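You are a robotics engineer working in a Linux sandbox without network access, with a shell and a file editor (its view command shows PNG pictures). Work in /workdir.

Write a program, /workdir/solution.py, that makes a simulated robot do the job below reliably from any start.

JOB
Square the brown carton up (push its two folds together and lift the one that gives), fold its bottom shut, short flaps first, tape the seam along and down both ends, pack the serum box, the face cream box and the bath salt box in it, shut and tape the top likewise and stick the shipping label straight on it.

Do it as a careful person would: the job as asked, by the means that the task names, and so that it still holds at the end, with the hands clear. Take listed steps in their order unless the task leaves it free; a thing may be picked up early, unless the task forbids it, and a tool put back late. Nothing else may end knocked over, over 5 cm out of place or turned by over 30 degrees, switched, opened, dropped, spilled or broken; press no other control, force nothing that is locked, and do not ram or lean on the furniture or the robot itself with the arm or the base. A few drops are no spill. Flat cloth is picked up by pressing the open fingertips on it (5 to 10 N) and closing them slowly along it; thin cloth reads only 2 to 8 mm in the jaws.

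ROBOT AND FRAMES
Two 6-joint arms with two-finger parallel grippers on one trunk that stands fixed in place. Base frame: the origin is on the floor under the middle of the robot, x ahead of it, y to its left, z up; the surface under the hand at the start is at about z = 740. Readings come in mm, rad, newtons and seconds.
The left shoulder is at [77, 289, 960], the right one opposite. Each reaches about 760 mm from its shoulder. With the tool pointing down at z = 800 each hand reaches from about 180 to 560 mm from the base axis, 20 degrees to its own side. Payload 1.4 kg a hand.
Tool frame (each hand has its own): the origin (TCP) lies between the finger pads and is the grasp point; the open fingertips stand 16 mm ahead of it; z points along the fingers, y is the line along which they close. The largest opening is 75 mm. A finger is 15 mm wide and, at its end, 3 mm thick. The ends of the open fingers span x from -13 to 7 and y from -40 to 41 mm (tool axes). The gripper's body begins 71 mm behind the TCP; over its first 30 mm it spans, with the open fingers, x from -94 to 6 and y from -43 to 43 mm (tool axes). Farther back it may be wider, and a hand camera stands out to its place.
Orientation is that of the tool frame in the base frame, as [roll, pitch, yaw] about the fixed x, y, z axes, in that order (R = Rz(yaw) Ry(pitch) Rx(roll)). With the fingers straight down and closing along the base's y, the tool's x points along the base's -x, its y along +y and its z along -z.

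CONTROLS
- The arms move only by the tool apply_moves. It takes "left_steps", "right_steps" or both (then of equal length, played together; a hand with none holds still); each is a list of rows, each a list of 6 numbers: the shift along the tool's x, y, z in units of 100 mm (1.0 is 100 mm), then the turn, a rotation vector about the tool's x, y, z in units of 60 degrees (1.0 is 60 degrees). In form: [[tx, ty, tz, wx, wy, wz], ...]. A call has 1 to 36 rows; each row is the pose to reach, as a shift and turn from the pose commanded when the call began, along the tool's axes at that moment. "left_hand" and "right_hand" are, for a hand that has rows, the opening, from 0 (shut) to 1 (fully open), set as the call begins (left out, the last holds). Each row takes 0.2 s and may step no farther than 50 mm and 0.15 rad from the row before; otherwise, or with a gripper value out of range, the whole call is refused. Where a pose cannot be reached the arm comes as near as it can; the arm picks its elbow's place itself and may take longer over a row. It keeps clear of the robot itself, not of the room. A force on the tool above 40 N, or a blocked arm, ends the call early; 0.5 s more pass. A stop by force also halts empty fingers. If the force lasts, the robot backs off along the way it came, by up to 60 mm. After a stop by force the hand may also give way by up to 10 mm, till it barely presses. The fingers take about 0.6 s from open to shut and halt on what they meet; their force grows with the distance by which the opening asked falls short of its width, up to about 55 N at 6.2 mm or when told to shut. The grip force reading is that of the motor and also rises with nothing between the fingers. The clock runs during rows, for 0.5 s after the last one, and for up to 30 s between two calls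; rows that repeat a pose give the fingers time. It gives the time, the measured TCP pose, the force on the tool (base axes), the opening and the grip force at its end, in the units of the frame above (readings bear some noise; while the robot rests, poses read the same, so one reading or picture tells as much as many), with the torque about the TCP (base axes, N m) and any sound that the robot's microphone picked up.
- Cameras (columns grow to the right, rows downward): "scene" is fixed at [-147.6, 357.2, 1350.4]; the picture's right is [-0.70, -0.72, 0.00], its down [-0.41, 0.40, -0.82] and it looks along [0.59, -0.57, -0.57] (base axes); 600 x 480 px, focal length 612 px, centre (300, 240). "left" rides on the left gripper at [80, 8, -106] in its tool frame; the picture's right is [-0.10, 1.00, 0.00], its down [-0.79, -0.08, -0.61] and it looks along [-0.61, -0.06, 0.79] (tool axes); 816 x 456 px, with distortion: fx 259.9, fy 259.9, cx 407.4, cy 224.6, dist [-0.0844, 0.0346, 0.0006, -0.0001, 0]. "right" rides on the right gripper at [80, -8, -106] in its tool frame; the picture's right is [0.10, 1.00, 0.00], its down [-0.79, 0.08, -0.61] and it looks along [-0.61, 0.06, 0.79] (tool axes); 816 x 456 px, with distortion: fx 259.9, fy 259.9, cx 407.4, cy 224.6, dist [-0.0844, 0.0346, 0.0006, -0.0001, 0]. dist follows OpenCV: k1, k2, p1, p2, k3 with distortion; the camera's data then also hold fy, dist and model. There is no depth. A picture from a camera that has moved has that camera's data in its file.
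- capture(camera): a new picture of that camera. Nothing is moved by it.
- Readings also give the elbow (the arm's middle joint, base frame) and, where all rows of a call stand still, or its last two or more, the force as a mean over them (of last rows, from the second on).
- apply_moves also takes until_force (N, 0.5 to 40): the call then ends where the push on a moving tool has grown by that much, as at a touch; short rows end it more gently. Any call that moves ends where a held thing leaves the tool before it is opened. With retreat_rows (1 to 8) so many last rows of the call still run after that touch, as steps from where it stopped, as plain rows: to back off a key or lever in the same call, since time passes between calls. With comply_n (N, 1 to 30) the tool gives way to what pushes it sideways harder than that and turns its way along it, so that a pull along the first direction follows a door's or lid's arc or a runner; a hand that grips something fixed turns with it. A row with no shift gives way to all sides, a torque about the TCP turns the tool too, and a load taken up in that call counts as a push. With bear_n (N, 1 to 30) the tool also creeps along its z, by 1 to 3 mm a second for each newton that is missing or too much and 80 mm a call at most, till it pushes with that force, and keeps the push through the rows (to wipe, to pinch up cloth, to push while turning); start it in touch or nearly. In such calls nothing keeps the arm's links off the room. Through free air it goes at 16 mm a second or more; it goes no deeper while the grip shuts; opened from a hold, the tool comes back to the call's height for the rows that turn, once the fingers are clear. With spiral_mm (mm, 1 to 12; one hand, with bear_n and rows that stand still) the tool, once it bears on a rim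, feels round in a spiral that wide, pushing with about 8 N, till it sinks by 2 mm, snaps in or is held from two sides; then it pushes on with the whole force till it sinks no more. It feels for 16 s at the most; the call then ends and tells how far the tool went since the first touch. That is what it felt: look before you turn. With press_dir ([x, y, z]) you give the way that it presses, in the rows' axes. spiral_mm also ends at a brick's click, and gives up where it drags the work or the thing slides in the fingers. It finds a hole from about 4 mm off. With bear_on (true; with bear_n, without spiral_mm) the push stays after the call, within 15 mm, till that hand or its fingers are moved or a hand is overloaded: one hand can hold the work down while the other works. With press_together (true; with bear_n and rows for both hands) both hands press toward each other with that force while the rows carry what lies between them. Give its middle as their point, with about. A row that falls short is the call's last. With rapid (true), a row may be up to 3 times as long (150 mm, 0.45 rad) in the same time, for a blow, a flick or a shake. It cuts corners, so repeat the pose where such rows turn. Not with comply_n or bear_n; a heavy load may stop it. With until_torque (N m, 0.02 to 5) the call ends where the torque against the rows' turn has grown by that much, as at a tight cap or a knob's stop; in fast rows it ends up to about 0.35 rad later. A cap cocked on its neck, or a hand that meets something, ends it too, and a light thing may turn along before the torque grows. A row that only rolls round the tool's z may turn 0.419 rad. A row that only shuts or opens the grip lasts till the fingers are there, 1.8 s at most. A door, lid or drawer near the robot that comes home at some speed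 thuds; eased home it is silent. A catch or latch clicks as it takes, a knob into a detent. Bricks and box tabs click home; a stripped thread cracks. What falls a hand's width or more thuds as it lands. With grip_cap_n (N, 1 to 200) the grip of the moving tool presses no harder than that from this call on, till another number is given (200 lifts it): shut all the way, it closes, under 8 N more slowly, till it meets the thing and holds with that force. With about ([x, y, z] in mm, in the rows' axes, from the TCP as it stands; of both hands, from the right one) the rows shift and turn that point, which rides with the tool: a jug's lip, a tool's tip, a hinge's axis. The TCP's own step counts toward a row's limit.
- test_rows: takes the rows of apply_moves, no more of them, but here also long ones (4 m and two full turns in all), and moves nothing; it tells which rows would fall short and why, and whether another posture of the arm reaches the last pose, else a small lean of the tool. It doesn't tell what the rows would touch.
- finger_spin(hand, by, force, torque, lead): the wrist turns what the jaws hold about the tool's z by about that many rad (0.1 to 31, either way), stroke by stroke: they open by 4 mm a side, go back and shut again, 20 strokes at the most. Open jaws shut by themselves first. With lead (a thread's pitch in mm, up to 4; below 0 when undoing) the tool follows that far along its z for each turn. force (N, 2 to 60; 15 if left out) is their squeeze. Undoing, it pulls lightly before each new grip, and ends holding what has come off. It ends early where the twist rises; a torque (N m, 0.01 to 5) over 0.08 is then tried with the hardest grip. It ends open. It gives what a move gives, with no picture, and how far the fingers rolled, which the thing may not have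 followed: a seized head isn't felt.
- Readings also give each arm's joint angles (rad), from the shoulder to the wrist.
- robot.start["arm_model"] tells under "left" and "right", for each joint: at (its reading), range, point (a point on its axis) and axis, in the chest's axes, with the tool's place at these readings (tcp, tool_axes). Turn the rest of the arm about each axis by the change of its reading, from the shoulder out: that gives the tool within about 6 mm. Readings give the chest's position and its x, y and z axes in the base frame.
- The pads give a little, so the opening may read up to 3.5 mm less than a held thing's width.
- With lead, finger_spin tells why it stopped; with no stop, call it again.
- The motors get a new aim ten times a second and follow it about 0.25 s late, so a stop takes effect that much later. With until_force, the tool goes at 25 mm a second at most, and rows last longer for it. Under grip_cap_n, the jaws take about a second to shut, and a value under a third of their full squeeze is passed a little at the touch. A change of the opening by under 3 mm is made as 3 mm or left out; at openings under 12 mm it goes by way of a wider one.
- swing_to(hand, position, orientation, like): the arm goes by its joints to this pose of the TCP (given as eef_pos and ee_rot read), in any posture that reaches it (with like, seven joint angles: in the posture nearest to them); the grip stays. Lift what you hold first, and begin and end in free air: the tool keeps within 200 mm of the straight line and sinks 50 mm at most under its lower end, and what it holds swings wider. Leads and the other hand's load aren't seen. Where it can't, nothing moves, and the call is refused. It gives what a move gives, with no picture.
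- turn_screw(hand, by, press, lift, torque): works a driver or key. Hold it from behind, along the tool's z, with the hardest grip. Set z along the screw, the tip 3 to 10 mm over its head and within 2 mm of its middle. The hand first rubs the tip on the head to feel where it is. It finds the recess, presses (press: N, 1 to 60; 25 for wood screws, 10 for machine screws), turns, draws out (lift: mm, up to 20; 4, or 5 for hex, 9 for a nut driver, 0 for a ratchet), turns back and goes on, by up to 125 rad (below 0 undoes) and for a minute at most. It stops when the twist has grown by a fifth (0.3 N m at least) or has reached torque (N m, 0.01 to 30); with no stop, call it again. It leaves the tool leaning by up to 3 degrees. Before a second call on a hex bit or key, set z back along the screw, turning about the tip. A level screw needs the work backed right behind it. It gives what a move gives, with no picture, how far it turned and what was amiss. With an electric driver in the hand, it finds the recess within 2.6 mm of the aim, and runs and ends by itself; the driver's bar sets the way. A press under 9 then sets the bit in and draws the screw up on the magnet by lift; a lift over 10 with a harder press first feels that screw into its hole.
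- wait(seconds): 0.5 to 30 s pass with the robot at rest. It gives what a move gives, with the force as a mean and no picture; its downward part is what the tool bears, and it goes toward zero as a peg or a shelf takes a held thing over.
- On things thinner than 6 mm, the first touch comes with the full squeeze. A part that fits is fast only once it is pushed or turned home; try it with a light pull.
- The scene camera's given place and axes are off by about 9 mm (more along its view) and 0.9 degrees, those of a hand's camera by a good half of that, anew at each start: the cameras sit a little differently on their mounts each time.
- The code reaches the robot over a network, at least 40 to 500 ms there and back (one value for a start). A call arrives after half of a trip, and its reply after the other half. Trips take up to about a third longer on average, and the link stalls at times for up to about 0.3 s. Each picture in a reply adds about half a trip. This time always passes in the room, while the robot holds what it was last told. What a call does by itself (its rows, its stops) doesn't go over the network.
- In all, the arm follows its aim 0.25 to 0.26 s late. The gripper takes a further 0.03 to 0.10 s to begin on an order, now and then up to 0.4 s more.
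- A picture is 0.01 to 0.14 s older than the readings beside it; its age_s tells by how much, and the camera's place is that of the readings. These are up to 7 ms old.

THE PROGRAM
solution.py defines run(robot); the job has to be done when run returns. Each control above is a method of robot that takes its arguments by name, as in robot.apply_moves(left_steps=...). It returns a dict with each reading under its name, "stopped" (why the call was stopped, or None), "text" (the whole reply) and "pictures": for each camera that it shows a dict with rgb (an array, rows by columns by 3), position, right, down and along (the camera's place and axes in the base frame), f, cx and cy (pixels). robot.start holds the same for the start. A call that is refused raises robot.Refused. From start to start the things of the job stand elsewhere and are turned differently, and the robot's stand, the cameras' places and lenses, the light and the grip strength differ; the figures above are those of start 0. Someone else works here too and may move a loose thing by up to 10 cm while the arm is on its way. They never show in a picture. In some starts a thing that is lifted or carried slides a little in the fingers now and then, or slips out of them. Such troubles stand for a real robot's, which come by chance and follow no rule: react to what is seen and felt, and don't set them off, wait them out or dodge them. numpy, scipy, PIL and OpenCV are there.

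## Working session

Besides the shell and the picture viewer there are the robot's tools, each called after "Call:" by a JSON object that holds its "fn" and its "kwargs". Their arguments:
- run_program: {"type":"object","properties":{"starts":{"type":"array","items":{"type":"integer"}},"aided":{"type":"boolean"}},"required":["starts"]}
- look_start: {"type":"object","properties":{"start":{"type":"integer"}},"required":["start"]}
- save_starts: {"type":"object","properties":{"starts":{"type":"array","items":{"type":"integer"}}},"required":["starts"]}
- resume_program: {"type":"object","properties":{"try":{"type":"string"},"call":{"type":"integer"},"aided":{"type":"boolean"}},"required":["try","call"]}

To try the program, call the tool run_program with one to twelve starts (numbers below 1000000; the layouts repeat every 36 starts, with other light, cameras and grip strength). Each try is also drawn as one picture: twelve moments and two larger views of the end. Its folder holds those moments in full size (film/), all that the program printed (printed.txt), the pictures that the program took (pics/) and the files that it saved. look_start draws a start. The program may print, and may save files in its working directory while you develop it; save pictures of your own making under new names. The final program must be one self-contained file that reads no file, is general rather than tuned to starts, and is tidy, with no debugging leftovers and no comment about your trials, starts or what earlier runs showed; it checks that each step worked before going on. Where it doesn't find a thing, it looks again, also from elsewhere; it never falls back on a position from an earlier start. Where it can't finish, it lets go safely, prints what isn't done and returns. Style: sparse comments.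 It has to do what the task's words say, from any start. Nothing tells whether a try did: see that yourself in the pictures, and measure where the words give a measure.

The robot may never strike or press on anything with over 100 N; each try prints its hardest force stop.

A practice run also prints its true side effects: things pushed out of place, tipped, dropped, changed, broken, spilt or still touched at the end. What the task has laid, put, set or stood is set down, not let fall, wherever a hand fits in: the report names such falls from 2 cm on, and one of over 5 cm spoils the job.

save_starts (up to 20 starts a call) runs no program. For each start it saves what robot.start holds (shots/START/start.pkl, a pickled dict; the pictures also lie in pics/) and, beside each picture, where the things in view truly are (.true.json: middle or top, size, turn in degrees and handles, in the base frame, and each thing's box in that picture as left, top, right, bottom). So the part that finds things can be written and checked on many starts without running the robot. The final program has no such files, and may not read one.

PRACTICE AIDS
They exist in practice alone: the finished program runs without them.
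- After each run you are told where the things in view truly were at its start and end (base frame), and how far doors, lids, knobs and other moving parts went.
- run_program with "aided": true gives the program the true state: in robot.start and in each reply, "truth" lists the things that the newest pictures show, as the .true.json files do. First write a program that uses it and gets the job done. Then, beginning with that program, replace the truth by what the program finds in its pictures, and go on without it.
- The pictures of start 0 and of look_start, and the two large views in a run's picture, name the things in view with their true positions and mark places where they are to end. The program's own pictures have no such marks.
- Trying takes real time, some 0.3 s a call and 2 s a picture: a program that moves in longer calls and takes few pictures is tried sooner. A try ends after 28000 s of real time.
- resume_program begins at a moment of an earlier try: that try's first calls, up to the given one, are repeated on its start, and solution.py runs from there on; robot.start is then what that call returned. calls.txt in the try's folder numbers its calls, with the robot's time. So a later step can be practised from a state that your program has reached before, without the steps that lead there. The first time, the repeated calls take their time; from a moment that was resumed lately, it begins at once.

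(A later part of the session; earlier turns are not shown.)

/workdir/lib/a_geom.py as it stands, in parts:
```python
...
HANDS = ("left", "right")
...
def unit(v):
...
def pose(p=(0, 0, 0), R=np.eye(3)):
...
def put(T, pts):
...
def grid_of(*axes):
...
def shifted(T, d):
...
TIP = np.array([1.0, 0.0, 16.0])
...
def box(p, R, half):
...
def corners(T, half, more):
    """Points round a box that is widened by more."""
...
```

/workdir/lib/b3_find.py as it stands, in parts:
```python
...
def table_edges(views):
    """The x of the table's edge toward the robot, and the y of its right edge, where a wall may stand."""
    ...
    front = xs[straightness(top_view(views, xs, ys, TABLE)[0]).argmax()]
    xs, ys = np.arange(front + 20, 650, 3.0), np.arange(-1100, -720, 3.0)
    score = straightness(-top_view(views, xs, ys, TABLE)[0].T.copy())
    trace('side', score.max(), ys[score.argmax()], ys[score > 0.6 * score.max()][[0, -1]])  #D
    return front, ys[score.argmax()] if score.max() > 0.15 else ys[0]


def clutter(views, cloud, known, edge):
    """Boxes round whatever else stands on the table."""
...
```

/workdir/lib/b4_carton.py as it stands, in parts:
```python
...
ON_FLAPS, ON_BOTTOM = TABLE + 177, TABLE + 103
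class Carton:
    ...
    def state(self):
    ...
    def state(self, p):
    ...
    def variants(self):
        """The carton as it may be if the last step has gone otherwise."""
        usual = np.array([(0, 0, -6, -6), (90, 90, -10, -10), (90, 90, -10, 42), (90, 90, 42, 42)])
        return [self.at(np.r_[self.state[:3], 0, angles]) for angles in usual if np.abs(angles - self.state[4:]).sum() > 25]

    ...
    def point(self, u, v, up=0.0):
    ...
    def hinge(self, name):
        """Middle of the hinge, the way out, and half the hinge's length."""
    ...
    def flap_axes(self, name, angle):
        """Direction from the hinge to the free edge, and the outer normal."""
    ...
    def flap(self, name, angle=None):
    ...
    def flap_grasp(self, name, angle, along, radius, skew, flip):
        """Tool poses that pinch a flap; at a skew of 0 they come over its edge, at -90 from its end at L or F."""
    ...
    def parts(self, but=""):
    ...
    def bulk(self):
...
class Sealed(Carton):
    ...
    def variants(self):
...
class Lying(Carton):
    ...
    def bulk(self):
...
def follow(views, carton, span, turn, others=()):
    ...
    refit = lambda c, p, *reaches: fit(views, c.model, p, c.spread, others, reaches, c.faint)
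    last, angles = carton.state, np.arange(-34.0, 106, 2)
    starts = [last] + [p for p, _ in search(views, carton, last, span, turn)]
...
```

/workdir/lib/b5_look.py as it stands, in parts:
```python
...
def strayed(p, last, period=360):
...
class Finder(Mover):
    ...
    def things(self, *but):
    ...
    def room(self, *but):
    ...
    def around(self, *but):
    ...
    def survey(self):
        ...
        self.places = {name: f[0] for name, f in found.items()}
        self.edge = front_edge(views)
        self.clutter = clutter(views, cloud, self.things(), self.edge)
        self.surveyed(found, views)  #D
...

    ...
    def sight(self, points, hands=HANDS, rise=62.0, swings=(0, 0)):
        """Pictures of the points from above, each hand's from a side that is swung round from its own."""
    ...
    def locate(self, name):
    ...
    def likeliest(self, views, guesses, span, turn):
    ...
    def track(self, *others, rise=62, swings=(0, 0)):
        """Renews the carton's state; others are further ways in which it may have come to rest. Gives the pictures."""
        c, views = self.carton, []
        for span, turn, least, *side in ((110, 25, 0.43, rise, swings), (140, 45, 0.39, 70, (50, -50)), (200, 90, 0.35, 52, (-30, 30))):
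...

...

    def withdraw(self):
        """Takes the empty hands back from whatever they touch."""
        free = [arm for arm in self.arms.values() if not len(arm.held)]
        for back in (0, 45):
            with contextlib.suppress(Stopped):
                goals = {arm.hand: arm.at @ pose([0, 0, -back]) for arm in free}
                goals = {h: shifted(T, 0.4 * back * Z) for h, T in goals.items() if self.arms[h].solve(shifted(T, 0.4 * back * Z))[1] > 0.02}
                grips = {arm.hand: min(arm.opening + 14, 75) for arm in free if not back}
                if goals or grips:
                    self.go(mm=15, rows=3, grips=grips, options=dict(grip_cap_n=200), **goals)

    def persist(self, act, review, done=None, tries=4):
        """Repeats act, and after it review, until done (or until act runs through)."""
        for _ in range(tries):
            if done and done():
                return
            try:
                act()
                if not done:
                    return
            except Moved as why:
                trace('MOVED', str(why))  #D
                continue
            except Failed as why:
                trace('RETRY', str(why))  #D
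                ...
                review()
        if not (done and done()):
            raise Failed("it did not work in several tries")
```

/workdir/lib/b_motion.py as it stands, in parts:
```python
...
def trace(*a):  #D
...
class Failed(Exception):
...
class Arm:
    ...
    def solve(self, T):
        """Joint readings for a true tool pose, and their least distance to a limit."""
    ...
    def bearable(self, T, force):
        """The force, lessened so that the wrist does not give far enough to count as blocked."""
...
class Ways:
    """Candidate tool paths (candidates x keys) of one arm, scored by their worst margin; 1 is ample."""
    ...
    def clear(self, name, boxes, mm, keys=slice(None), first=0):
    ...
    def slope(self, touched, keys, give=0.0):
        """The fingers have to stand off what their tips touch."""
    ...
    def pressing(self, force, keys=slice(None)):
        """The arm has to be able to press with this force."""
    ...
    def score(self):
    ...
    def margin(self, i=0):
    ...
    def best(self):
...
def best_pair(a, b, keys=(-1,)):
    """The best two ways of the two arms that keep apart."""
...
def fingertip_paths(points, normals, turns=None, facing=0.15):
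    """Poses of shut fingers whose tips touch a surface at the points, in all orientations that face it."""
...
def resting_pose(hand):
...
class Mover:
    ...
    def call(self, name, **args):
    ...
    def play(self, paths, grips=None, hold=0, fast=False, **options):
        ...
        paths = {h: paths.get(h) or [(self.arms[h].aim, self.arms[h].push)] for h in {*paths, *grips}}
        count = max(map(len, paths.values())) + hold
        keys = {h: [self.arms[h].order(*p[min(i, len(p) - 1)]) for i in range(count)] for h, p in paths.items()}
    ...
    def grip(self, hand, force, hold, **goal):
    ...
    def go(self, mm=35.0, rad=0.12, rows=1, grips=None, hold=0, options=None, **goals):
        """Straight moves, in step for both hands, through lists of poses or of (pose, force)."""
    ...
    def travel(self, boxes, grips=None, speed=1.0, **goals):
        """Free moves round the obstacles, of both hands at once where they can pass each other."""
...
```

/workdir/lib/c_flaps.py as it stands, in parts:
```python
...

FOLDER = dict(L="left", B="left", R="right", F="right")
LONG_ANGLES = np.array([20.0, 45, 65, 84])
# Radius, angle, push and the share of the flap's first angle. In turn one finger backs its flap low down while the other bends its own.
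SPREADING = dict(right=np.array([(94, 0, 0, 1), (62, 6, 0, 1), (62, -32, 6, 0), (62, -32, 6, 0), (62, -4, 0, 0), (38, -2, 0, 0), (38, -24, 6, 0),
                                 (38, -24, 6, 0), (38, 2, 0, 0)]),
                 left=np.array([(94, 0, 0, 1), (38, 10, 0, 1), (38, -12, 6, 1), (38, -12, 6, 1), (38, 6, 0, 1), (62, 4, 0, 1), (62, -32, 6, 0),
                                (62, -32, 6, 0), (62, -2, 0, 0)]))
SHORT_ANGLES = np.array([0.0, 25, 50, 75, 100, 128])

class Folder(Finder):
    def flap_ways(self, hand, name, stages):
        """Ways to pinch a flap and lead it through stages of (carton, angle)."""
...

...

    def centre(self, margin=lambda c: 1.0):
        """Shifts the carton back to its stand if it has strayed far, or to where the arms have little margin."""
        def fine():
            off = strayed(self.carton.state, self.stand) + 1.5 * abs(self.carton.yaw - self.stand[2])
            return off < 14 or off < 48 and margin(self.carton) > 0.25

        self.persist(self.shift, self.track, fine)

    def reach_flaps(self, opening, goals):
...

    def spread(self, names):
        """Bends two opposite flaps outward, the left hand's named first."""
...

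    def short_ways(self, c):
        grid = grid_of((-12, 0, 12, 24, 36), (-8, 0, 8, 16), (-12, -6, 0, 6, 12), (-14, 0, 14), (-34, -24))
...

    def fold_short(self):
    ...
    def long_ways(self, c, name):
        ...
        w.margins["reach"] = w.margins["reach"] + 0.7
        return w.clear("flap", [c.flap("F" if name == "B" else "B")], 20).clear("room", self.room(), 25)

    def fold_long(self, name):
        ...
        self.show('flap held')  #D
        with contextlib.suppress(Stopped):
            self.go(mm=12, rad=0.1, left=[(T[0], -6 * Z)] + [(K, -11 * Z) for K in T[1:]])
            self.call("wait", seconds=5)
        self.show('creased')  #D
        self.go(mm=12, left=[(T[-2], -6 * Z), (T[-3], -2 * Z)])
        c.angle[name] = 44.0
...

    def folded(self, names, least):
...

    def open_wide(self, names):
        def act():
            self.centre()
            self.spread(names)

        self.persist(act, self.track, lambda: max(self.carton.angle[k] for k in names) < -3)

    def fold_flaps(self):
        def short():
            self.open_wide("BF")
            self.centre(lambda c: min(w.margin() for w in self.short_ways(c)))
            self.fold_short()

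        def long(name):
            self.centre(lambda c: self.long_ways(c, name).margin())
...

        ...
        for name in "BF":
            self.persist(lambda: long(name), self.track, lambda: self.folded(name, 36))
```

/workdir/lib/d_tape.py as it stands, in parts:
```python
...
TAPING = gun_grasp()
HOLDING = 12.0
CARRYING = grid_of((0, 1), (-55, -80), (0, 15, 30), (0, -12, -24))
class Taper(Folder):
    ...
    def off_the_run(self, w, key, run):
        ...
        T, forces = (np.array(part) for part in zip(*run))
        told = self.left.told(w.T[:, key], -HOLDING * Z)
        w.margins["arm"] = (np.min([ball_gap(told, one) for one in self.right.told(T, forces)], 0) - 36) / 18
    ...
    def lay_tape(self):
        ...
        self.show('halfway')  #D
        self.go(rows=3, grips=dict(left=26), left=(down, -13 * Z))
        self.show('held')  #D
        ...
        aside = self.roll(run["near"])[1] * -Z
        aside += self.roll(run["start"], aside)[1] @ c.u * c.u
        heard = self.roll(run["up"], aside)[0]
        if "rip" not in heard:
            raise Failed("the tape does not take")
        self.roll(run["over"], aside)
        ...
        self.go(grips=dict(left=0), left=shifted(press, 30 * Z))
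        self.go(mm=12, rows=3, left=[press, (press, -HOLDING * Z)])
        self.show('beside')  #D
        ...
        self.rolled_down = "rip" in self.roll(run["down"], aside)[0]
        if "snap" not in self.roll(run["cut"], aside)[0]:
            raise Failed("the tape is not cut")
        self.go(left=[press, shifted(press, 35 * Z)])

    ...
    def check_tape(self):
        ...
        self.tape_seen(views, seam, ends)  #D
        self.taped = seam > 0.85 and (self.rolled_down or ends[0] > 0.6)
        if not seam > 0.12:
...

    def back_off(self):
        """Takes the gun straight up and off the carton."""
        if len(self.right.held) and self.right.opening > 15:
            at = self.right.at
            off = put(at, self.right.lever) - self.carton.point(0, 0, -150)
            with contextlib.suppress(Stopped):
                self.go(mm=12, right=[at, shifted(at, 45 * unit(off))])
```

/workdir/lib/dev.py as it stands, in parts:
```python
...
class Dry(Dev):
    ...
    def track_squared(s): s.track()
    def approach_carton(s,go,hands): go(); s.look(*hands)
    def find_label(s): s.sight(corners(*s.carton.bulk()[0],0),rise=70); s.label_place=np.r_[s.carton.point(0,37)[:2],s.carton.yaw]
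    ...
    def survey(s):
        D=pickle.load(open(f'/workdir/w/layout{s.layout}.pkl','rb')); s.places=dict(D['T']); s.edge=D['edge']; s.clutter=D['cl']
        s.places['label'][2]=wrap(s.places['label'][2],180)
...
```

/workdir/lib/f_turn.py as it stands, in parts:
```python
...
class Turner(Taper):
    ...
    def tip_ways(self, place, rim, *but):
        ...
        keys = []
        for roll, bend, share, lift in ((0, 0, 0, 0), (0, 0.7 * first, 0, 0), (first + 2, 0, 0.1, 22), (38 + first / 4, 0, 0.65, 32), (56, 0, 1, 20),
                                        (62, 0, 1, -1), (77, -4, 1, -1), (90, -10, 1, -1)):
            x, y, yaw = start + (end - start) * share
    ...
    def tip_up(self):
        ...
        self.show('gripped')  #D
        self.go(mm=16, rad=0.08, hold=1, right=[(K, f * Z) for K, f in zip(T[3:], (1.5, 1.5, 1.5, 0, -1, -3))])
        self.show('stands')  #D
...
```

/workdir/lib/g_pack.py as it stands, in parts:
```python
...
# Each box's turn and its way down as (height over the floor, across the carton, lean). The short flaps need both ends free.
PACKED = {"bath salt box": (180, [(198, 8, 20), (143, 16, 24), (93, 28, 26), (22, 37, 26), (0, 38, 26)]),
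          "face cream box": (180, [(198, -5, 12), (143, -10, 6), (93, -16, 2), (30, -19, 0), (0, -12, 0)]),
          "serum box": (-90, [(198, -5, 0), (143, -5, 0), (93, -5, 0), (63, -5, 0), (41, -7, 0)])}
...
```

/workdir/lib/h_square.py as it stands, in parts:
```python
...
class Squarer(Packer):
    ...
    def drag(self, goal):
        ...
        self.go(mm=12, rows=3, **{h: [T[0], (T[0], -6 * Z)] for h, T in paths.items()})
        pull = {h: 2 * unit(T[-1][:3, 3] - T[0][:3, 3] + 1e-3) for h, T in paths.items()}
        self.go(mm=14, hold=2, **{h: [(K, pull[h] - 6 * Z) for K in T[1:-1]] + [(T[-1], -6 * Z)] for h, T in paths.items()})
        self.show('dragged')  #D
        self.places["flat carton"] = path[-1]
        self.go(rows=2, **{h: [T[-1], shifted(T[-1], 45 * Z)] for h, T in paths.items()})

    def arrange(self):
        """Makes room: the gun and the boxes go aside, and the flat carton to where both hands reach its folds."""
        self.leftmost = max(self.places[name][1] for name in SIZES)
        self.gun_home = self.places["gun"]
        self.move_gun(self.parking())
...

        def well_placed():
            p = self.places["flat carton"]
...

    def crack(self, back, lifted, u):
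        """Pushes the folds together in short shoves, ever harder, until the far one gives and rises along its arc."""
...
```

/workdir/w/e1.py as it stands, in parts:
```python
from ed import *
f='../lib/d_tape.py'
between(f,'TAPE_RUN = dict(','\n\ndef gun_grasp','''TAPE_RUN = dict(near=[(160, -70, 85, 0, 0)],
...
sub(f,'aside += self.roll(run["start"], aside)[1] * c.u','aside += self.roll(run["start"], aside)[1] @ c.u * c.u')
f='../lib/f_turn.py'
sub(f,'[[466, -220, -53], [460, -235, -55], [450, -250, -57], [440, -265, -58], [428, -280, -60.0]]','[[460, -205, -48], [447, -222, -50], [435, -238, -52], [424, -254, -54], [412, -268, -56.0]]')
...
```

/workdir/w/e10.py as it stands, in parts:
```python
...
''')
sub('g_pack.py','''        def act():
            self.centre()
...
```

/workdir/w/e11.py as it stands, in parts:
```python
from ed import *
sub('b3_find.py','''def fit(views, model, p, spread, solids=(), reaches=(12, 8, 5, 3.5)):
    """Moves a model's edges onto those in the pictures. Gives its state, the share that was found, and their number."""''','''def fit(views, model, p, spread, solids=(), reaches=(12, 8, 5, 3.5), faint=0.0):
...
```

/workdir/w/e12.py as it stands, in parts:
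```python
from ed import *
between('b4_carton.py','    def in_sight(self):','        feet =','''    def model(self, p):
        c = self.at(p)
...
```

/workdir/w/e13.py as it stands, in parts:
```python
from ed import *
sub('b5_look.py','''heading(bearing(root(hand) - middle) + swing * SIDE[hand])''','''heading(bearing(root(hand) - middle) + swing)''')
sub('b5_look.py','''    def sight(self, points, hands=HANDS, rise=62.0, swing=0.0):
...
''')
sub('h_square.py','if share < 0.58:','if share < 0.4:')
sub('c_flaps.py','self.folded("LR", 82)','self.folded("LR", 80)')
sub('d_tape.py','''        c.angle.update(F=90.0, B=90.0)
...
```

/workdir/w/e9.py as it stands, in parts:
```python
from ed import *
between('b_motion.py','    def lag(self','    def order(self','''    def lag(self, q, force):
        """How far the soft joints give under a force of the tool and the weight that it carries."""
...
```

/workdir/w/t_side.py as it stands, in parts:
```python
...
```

```bash
cd /workdir/w; python - <<'P'
from ed import *
# side wall
sub('b3_find.py','''    xs, ys = np.arange(front + 20, 650, 3.0), np.arange(-1100, -720, 3.0)''','''    xs, ys = np.arange(front + 20, 650, 3.0), np.arange(-980, -750, 3.0)''')
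sub('b3_find.py','''score.max(), ys[score.argmax()], ys[score > 0.6 * score.max()][[0, -1]])  #D
    return front, ys[score.argmax()] if score.max() > 0.15 else ys[0]''','''int(100 * score.max()), ys[score.argmax()])  #D
    return front, ys[score.argmax() if score.max() > 0.16 else 0]''')
sub('b5_look.py','''        self.edge = front_edge(views)
        self.clutter = clutter(views, cloud, self.things(), self.edge)''','''        self.edge, side = table_edges(views)
        self.clutter = clutter(views, cloud, self.things(), self.edge) + [box([500, side - 100, 900], np.eye(3), [800, 100, 700])]''')
sub('dev.py',"s.clutter=D['cl']","s.clutter=D['cl']+[box([500,{0:-944,1:-854,9:-794,17:-896,30:-797,32:-860}.get(int(s.layout),-980)-100,900],np.eye(3),[800,100,700])]")
# tracker
sub('b4_carton.py','''        return [self.at(np.r_[self.state[:3], 0, angles]) for angles in usual if np.abs(angles - self.state[4:]).sum() > 25]''',
'''        leaning = [self.at(np.r_[self.state[:3], shear, self.state[4:]]) for shear in (0, 13) if self.rim == ON_FLAPS and abs(shear - self.shear) > 6]
        return leaning + [self.at(np.r_[self.state[:3], 0, angles]) for angles in usual if np.abs(angles - self.state[4:]).sum() > 40]''')
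sub('b4_carton.py','np.arange(-34.0, 106, 2)','np.arange(-34.0, 112, 2)')
between('b5_look.py','''        c, views = self.carton, []''','    def approach_carton','''        expected, views = self.carton, []
        guesses = [expected, *others, *expected.variants()]
        for span, turn, least, *side in ((110, 25, 0.43, rise, swings), (140, 45, 0.38, 70, (50, -50)), (200, 90, 0.28, 52, (-30, 30))):
            views += self.sight(corners(*guesses[0].bulk()[0], span / 5), HANDS, *side)
            found, share, count = self.likeliest(views, guesses, span, turn)
            agrees = type(found) is type(expected) and strayed(found.state, expected.state) < 12 and np.abs(found.state - expected.state)[4:].max() < 12
            if share > (0.28 if agrees else least) and count > 40:
                self.carton = found
                return views
        raise Failed("the carton is not to be seen")

''')
between('b5_look.py','    def withdraw','    def persist','''    def withdraw(self):
        """Stops all pushing and takes the empty hands back from whatever they touch."""
        free = [arm for arm in self.arms.values() if not len(arm.held)]
        with contextlib.suppress(Stopped):
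            self.go(rows=3, **{h: arm.at for h, arm in self.arms.items()})
            self.go(hold=1, grips={arm.hand: min(arm.opening + 14, 75) for arm in free}, options=dict(grip_cap_n=200))
        goals = {arm.hand: shifted(arm.at @ pose([0, 0, -45]), 18 * Z) for arm in free}
        with contextlib.suppress(Stopped):
            self.go(mm=15, **{h: T for h, T in goals.items() if self.arms[h].solve(T)[1] > 0.02})

''')
sub('b_motion.py','''        count = max(map(len, paths.values())) + hold''','''        if not paths:
            return
        count = max(map(len, paths.values())) + hold''')
# flaps
between('c_flaps.py','FOLDER =','SHORT_ANGLES =','''FOLDER = dict(L="left", B="left", R="right", F="right")
LONG_ANGLES = np.array([20.0, 45, 65, 84])
# Radius, angle, push and the share of the flap's first angle. In turn one finger backs its flap low down while the other bends its own.
SPREADING = dict(R=np.array([(94, 0, 0, 1), (62, 6, 0, 1), (62, -32, 4, 0), (62, -32, 4, 0), (62, -4, 0, 0), (38, -2, 0, 0), (38, -24, 4, 0),
                             (38, -24, 4, 0), (38, 2, 0, 0)]),
                 L=np.array([(94, 0, 0, 1), (38, 10, 0, 1), (38, -12, 4, 1), (38, -12, 4, 1), (38, 6, 0, 1), (62, 4, 0, 1), (62, -32, 4, 0),
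                             (62, -32, 4, 0), (62, -2, 0, 0)]))
''')
between('c_flaps.py','    def flap_ways','    def centre','''    def flap_ways(self, hand, name, bends=()):
        """Ways to pinch a long flap, take the carton to its stand by it and there bend it through some angles."""
        c, back = self.carton, pose([0, 0, -58])
        goal = c.at(np.r_[self.stand, min(c.shear, 0) if bends else c.shear, c.state[4:]])
        grid = np.r_[grid_of(range(-75, 76, 25), (52,), range(-60, 61, 15), (1, -1)), grid_of((-101,), (56,), (-90, -70, -50), (1, -1))]
        T = np.stack([c.flap_grasp(name, c.angle[name], *grid.T)] + [goal.flap_grasp(name, a, *grid.T) for a in (c.angle[name], *bends)], 1)
        w = Ways(self.arms[hand], np.concatenate([T[:, :1] @ back, T, T[:, -1:] @ back], 1), 34)
        w.bonus -= 0.005 * (np.abs(grid[:, 0]) + np.abs(grid[:, 2]))[w.index]
        return w.clear("carton", c.parts(name), 12, [0, 1]).clear("room", self.room(), 25)

    def lead_flaps(self, paths):
        near = {h: paths[h][0] if h in paths else resting_pose(h) for h in HANDS}
        self.approach_carton(lambda: self.travel(self.around(), dict.fromkeys(paths, 36), **near), list(paths))
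        self.go(mm=15, **{h: T[1] for h, T in paths.items()})
        if max([self.grip(hand, 35, 3) for hand in paths]) > 8:
            raise Failed("the flap is not in the hand")
        self.go(mm=10, rad=0.06, hold=1, **{h: [shifted(T[1], 4 * Z), shifted(T[2], 4 * Z), *T[2:-1]] for h, T in paths.items()})
        self.show('led')  #D
        self.carton.state = np.r_[self.stand, self.carton.state[3:]]
        self.go(hold=2, grips=dict.fromkeys(paths, 30), options=dict(grip_cap_n=200))
        self.go(mm=22, **{h: T[-1] for h, T in paths.items()})

    def shift(self):
        """Slides the standing carton to its place by one of its long flaps."""
        w = max((self.flap_ways(h, k) for h in HANDS for k in "FB"), key=lambda w: w.score()[0])
        self.lead_flaps({w.arm.hand: w.best()})

''')
between('c_flaps.py','    def spread(self','    def short_ways','''    def spread_long(self):
        """Both hands bend the long flaps outward, so that the short ones pass between them."""
        ways = lambda: [self.flap_ways(FOLDER[k], k, (-17, -35, -35, -12)) for k in "BF"]
        self.centre(lambda c: min(w.margin() for w in ways()), 110)
        self.lead_flaps(dict(zip(HANDS, best_pair(*ways(), (0, 1, 2)))))
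        self.carton.angle.update(F=-12.0, B=-12.0)
        self.carton.state = np.r_[self.stand, min(self.carton.shear, 5), self.carton.state[4:]]

    def spread_short(self):
        """Two fingers bend the short flaps outward, so that a hand fits into the carton."""
        self.centre()
        c, ways, forces = self.carton, [], {}
        for name, keys in sorted(SPREADING.items()):
            (at, out, _), first = c.hinge(name), max(c.angle[name], 0.0)
            radius, angles, forces[name] = keys[:, :1], keys[:, 1] + first * keys[:, 3], keys[:, 2:3] * out
            d, n = c.flap_axes(name, angles)
            T = fingertip_paths(at + radius * d - 2 * n, -n, facing=-0.45)
            T[:, 0, :3, 3] -= (12 + 0.3 * first) * out
            pushing = np.flatnonzero(keys[:, 2])
            w = Ways(self.arms[FOLDER[name]], T).slope([c.flap(name, a) for a in angles[pushing]], pushing, 0.2)
            ways.append(w.clear("carton", c.parts(name), 15).clear("room", self.room(), 25))
        paths = dict(zip("LR", best_pair(*ways, (0, 1, 4))))
        self.reach_flaps(0, {k: T[0] for k, T in paths.items()})
        self.go(mm=11, rows=2, **{FOLDER[k]: list(zip(T, forces[k])) for k, T in paths.items()})
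        self.show('spread')  #D
        self.go(**{FOLDER[k]: T[0] for k, T in paths.items()})
        c.angle.update(L=-11.0, R=-11.0)

''')
sub('c_flaps.py','''    def centre(self, margin=lambda c: 1.0):''','''    def centre(self, margin=lambda c: 1.0, far=48):''')
sub('c_flaps.py','''off < 48 and''','''off < far and''')
sub('c_flaps.py','''        return w.clear("flap", [c.flap("F" if name == "B" else "B")], 20).clear("room", self.room(), 25)''',
'''        return w.clear("flap", [c.flap("F" if name == "B" else "B")], 20).clear("room", self.room(), 25).pressing(-CREASING_PUSH * Z, slice(2, None))''')
sub('c_flaps.py','''SHORT_ANGLES = np''','''CREASING_PUSH = 8.0
SHORT_ANGLES = np''')
sub('c_flaps.py','''        with contextlib.suppress(Stopped):
            self.go(mm=12, rad=0.1, left=[(T[0], -6 * Z)] + [(K, -11 * Z) for K in T[1:]])
            self.call("wait", seconds=5)
        self.show('creased')  #D
        self.go(mm=12, left=[(T[-2], -6 * Z), (T[-3], -2 * Z)])''','''        self.go(mm=12, rad=0.1, left=[(T[0], -6 * Z)] + [(K, self.left.bearable(K, -CREASING_PUSH * Z)) for K in T[1:]])
        self.call("wait", seconds=5)
        self.show('creased')  #D
        self.go(mm=12, left=[(T[-2], -5 * Z), (T[-3], -2 * Z)])''')
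between('c_flaps.py','    def open_wide','        def long(name)','''    def open_wide(self, names):
        act = self.spread_long if names == "BF" else self.spread_short
        self.persist(act, self.track, lambda: max(self.carton.angle[k] for k in names) < -3, 3,
                     lambda: max(self.carton.angle[k] for k in names) < 4)

    def fold_flaps(self):
        def short():
            self.open_wide("BF")
            self.centre(lambda c: min(w.margin() for w in self.short_ways(c)))
            self.fold_short()

''')
sub('c_flaps.py','''lambda: self.folded(name, 36))''','''lambda: self.folded(name, 40), 3, lambda: self.folded(name, 33))''')
sub('c_flaps.py','''        self.persist(self.shift, self.track, fine)''','''        self.persist(self.shift, self.track, fine, 3, lambda: margin(self.carton) > 0)''')
sub('b5_look.py','''    def persist(self, act, review, done=None, tries=4):
        """Repeats act, and after it review, until done (or until act runs through)."""''','''    def persist(self, act, review, done=None, tries=4, passable=None):
        """Repeats act, and after it review, until done (or until act runs through). After the last try, passable is enough."""''')
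sub('b5_look.py','''        for _ in range(tries):
            if done and done():
                return
            try:
                act()
                if not done:
                    return
            except Moved as why:
                trace('MOVED', str(why))  #D
                continue
''','''        while tries > 0:
            if done and done():
                return
            try:
                tries -= 1
                act()
                if not done:
                    return
            except Moved as why:
                trace('MOVED', str(why))  #D
                tries += 0.7
                continue
''')
sub('b5_look.py','''        if not (done and done()):''','''        if not (done and done() or passable and passable()):''')
# tape
sub('d_tape.py','''        told = self.left.told(w.T[:, key], -HOLDING * Z)''','''        w.pressing(-HOLDING * Z, [key])
        told = self.left.told(w.T[:, key], self.left.bearable(w.T[:, key], -HOLDING * Z))''')
sub('d_tape.py','HOLDING = 12.0','HOLDING = 12.5')
sub('d_tape.py','''left=(down, -13 * Z))''','''left=(down, self.left.bearable(down, -HOLDING * Z)))''')
sub('d_tape.py','''left=[press, (press, -HOLDING * Z)])''','''left=[press, (press, self.left.bearable(press, -HOLDING * Z))])''')
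sub('d_tape.py','''        aside += self.roll(run["start"], aside)[1] @ c.u * c.u
''','''        aside += self.roll(run["start"], aside)[1] @ c.u * c.u
        if abs(aside @ c.u) > 22:
            raise Failed("the carton is not where the roller meets it")
''')
sub('d_tape.py','''        if "snap" not in self.roll(run["cut"], aside)[0]:
            raise Failed("the tape is not cut")
''','''        self.roll(run["cut"], aside)
''')
sub('d_tape.py','''seam > 0.85 and (self.rolled_down or ends[0] > 0.6)''','''not seam < 0.5 if self.rolled_down else seam > 0.75 and ends[0] > 0.6''')
between('d_tape.py','    def back_off',None,'''    def back_off(self):
        """Takes the gun off the carton, or else straight up."""
        if len(self.right.held) and self.right.opening > 15:
            at = self.right.at
            off = put(at, self.right.lever) - self.carton.point(0, 0, -150) if self.carton else 999 * Z
            with contextlib.suppress(Stopped):
                self.go(mm=12, right=[at, shifted(at, 45 * unit(off) if np.linalg.norm(off[:2]) < 190 else 20 * Z)])
''')
# tip-up, packing, drag
sub('f_turn.py','''(38 + first / 4, 0, 0.65, 32), (56, 0, 1, 20),
                                        (62, 0, 1, -1), (77, -4, 1, -1), (90, -10, 1, -1)):''','''(38 + first / 4, 0, 0.6, 32), (58, 0, 0.9, 26),
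                                        (75, 0, 1, 12), (82, -4, 1, -1), (90, -10, 1, -1)):''')
sub('f_turn.py','(1.5, 1.5, 1.5, 0, -1, -3)','(1.5, 1.5, 1.5, 1.5, 0, -3)')
sub('g_pack.py','''(22, 37, 26), (0, 38, 26)]''','''(22, 39, 26), (0, 41, 26)]''')
sub('g_pack.py','''[(198, -5, 12), (143, -10, 6), (93, -16, 2), (30, -19, 0), (0, -12, 0)]''','''[(198, -5, 12), (143, -12, 6), (93, -19, 2), (45, -24, 0), (20, -24, 0), (6, -14, 0), (-3, -13, 0)]''')
sub('h_square.py','''        pull = {h: 2 * unit(''','''        pull = {h: 3 * unit(''')
sub('h_square.py','''        self.show('dragged')  #D
''','''        self.show('dragged')  #D
        for _ in range(4):
            behind = {h: (put(T[-1], TIP) - put(self.arms[h].at, TIP)) * [1, 1, 0] for h, T in paths.items()}
            if max(map(np.linalg.norm, behind.values())) < 5:
                break
            self.go(rows=3, hold=1, **{h: (shifted(self.arms[h].goal, d), -6 * Z) for h, d in behind.items()})
            self.show('further')  #D
''')
sub('h_square.py','''        self.go(rows=2, **{h: [T[-1], shifted(T[-1], 45 * Z)] for h, T in paths.items()})''','''        self.go(rows=2, **{h: [self.arms[h].at, shifted(T[-1], 45 * Z)] for h, T in paths.items()})''')
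between('h_square.py','        def well_placed','    def crack','''        def fits(least):
            p = self.places["flat carton"]
            return np.linalg.norm((p - goal) * [1, 1, 2]) < 9 or min(self.flat_margins(p[None])[0], self.tip_margin(p)) > least

        self.persist(lambda: self.drag(goal), lambda: self.locate("flat carton"), lambda: fits(min(0.7, 0.6 * margin)), 4, lambda: fits(0))

''')
P
python t_side.py | grep -o "089_[0-9]*\|side.*" | tr '\n' ' '; cd ..; grep -n "spread(" lib/*.py; bash w/dryall.sh 0 4 9 23 30 32
```

```text
089_0 side 17 -944.0 089_1 side 38 -854.0 089_2 side 2 -965.0 089_4 side 3 -980.0 089_6 side 5 -980.0 089_9 side 38 -794.0 089_11 side 10 -980.0 089_14 side 7 -980.0 089_17 side 29 -896.0 089_23 side 14 -779.0 089_30 side 38 -797.0 089_32 side 37 -860.0 
layout 0 flat [471,-199,-131] [463,-224,-74] 1.3 views 78 calls 247 t 713.8 
layout 4 flat [407,-317,-90] [438,-340,-76] 0.6 views 78 calls 248 t 725.9 
layout 9 flat [519,-127,-79] [471,-131,-74] 1.4 views 79 calls 257 t 731.3 
layout 23 flat [335,-254,-57] [447,-315,-79] 1.1 views 78 calls 249 t 736 
layout 30 flat [394,-6,-91] [414,-82,-74] 1.2 views 80 calls 266 t 739.7 
layout 32 flat [552,-100,-108] [546,-124,-77] 1.2 views 80 calls 265 t 741.8 
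```

```bash
cd /workdir; cat solution.py; wc -l lib/*.py; ls runs | tail -5
```

```text
import sys; sys.path.insert(0,'/workdir/lib')
from dev import *
def run(robot):
    Dev(robot).logged()
   210 lib/a_geom.py
   197 lib/b2_cam.py
   253 lib/b3_find.py
   169 lib/b4_carton.py
   191 lib/b5_look.py
   350 lib/b_motion.py
   162 lib/c_flaps.py
   229 lib/d_tape.py
   139 lib/dev.py
   111 lib/f_turn.py
   165 lib/g_pack.py
   213 lib/h_square.py
    79 lib/i_label.py
    52 lib/j_job.py
  2520 total
089_start32
089_start4
089_start6
089_start9
090_start19
```

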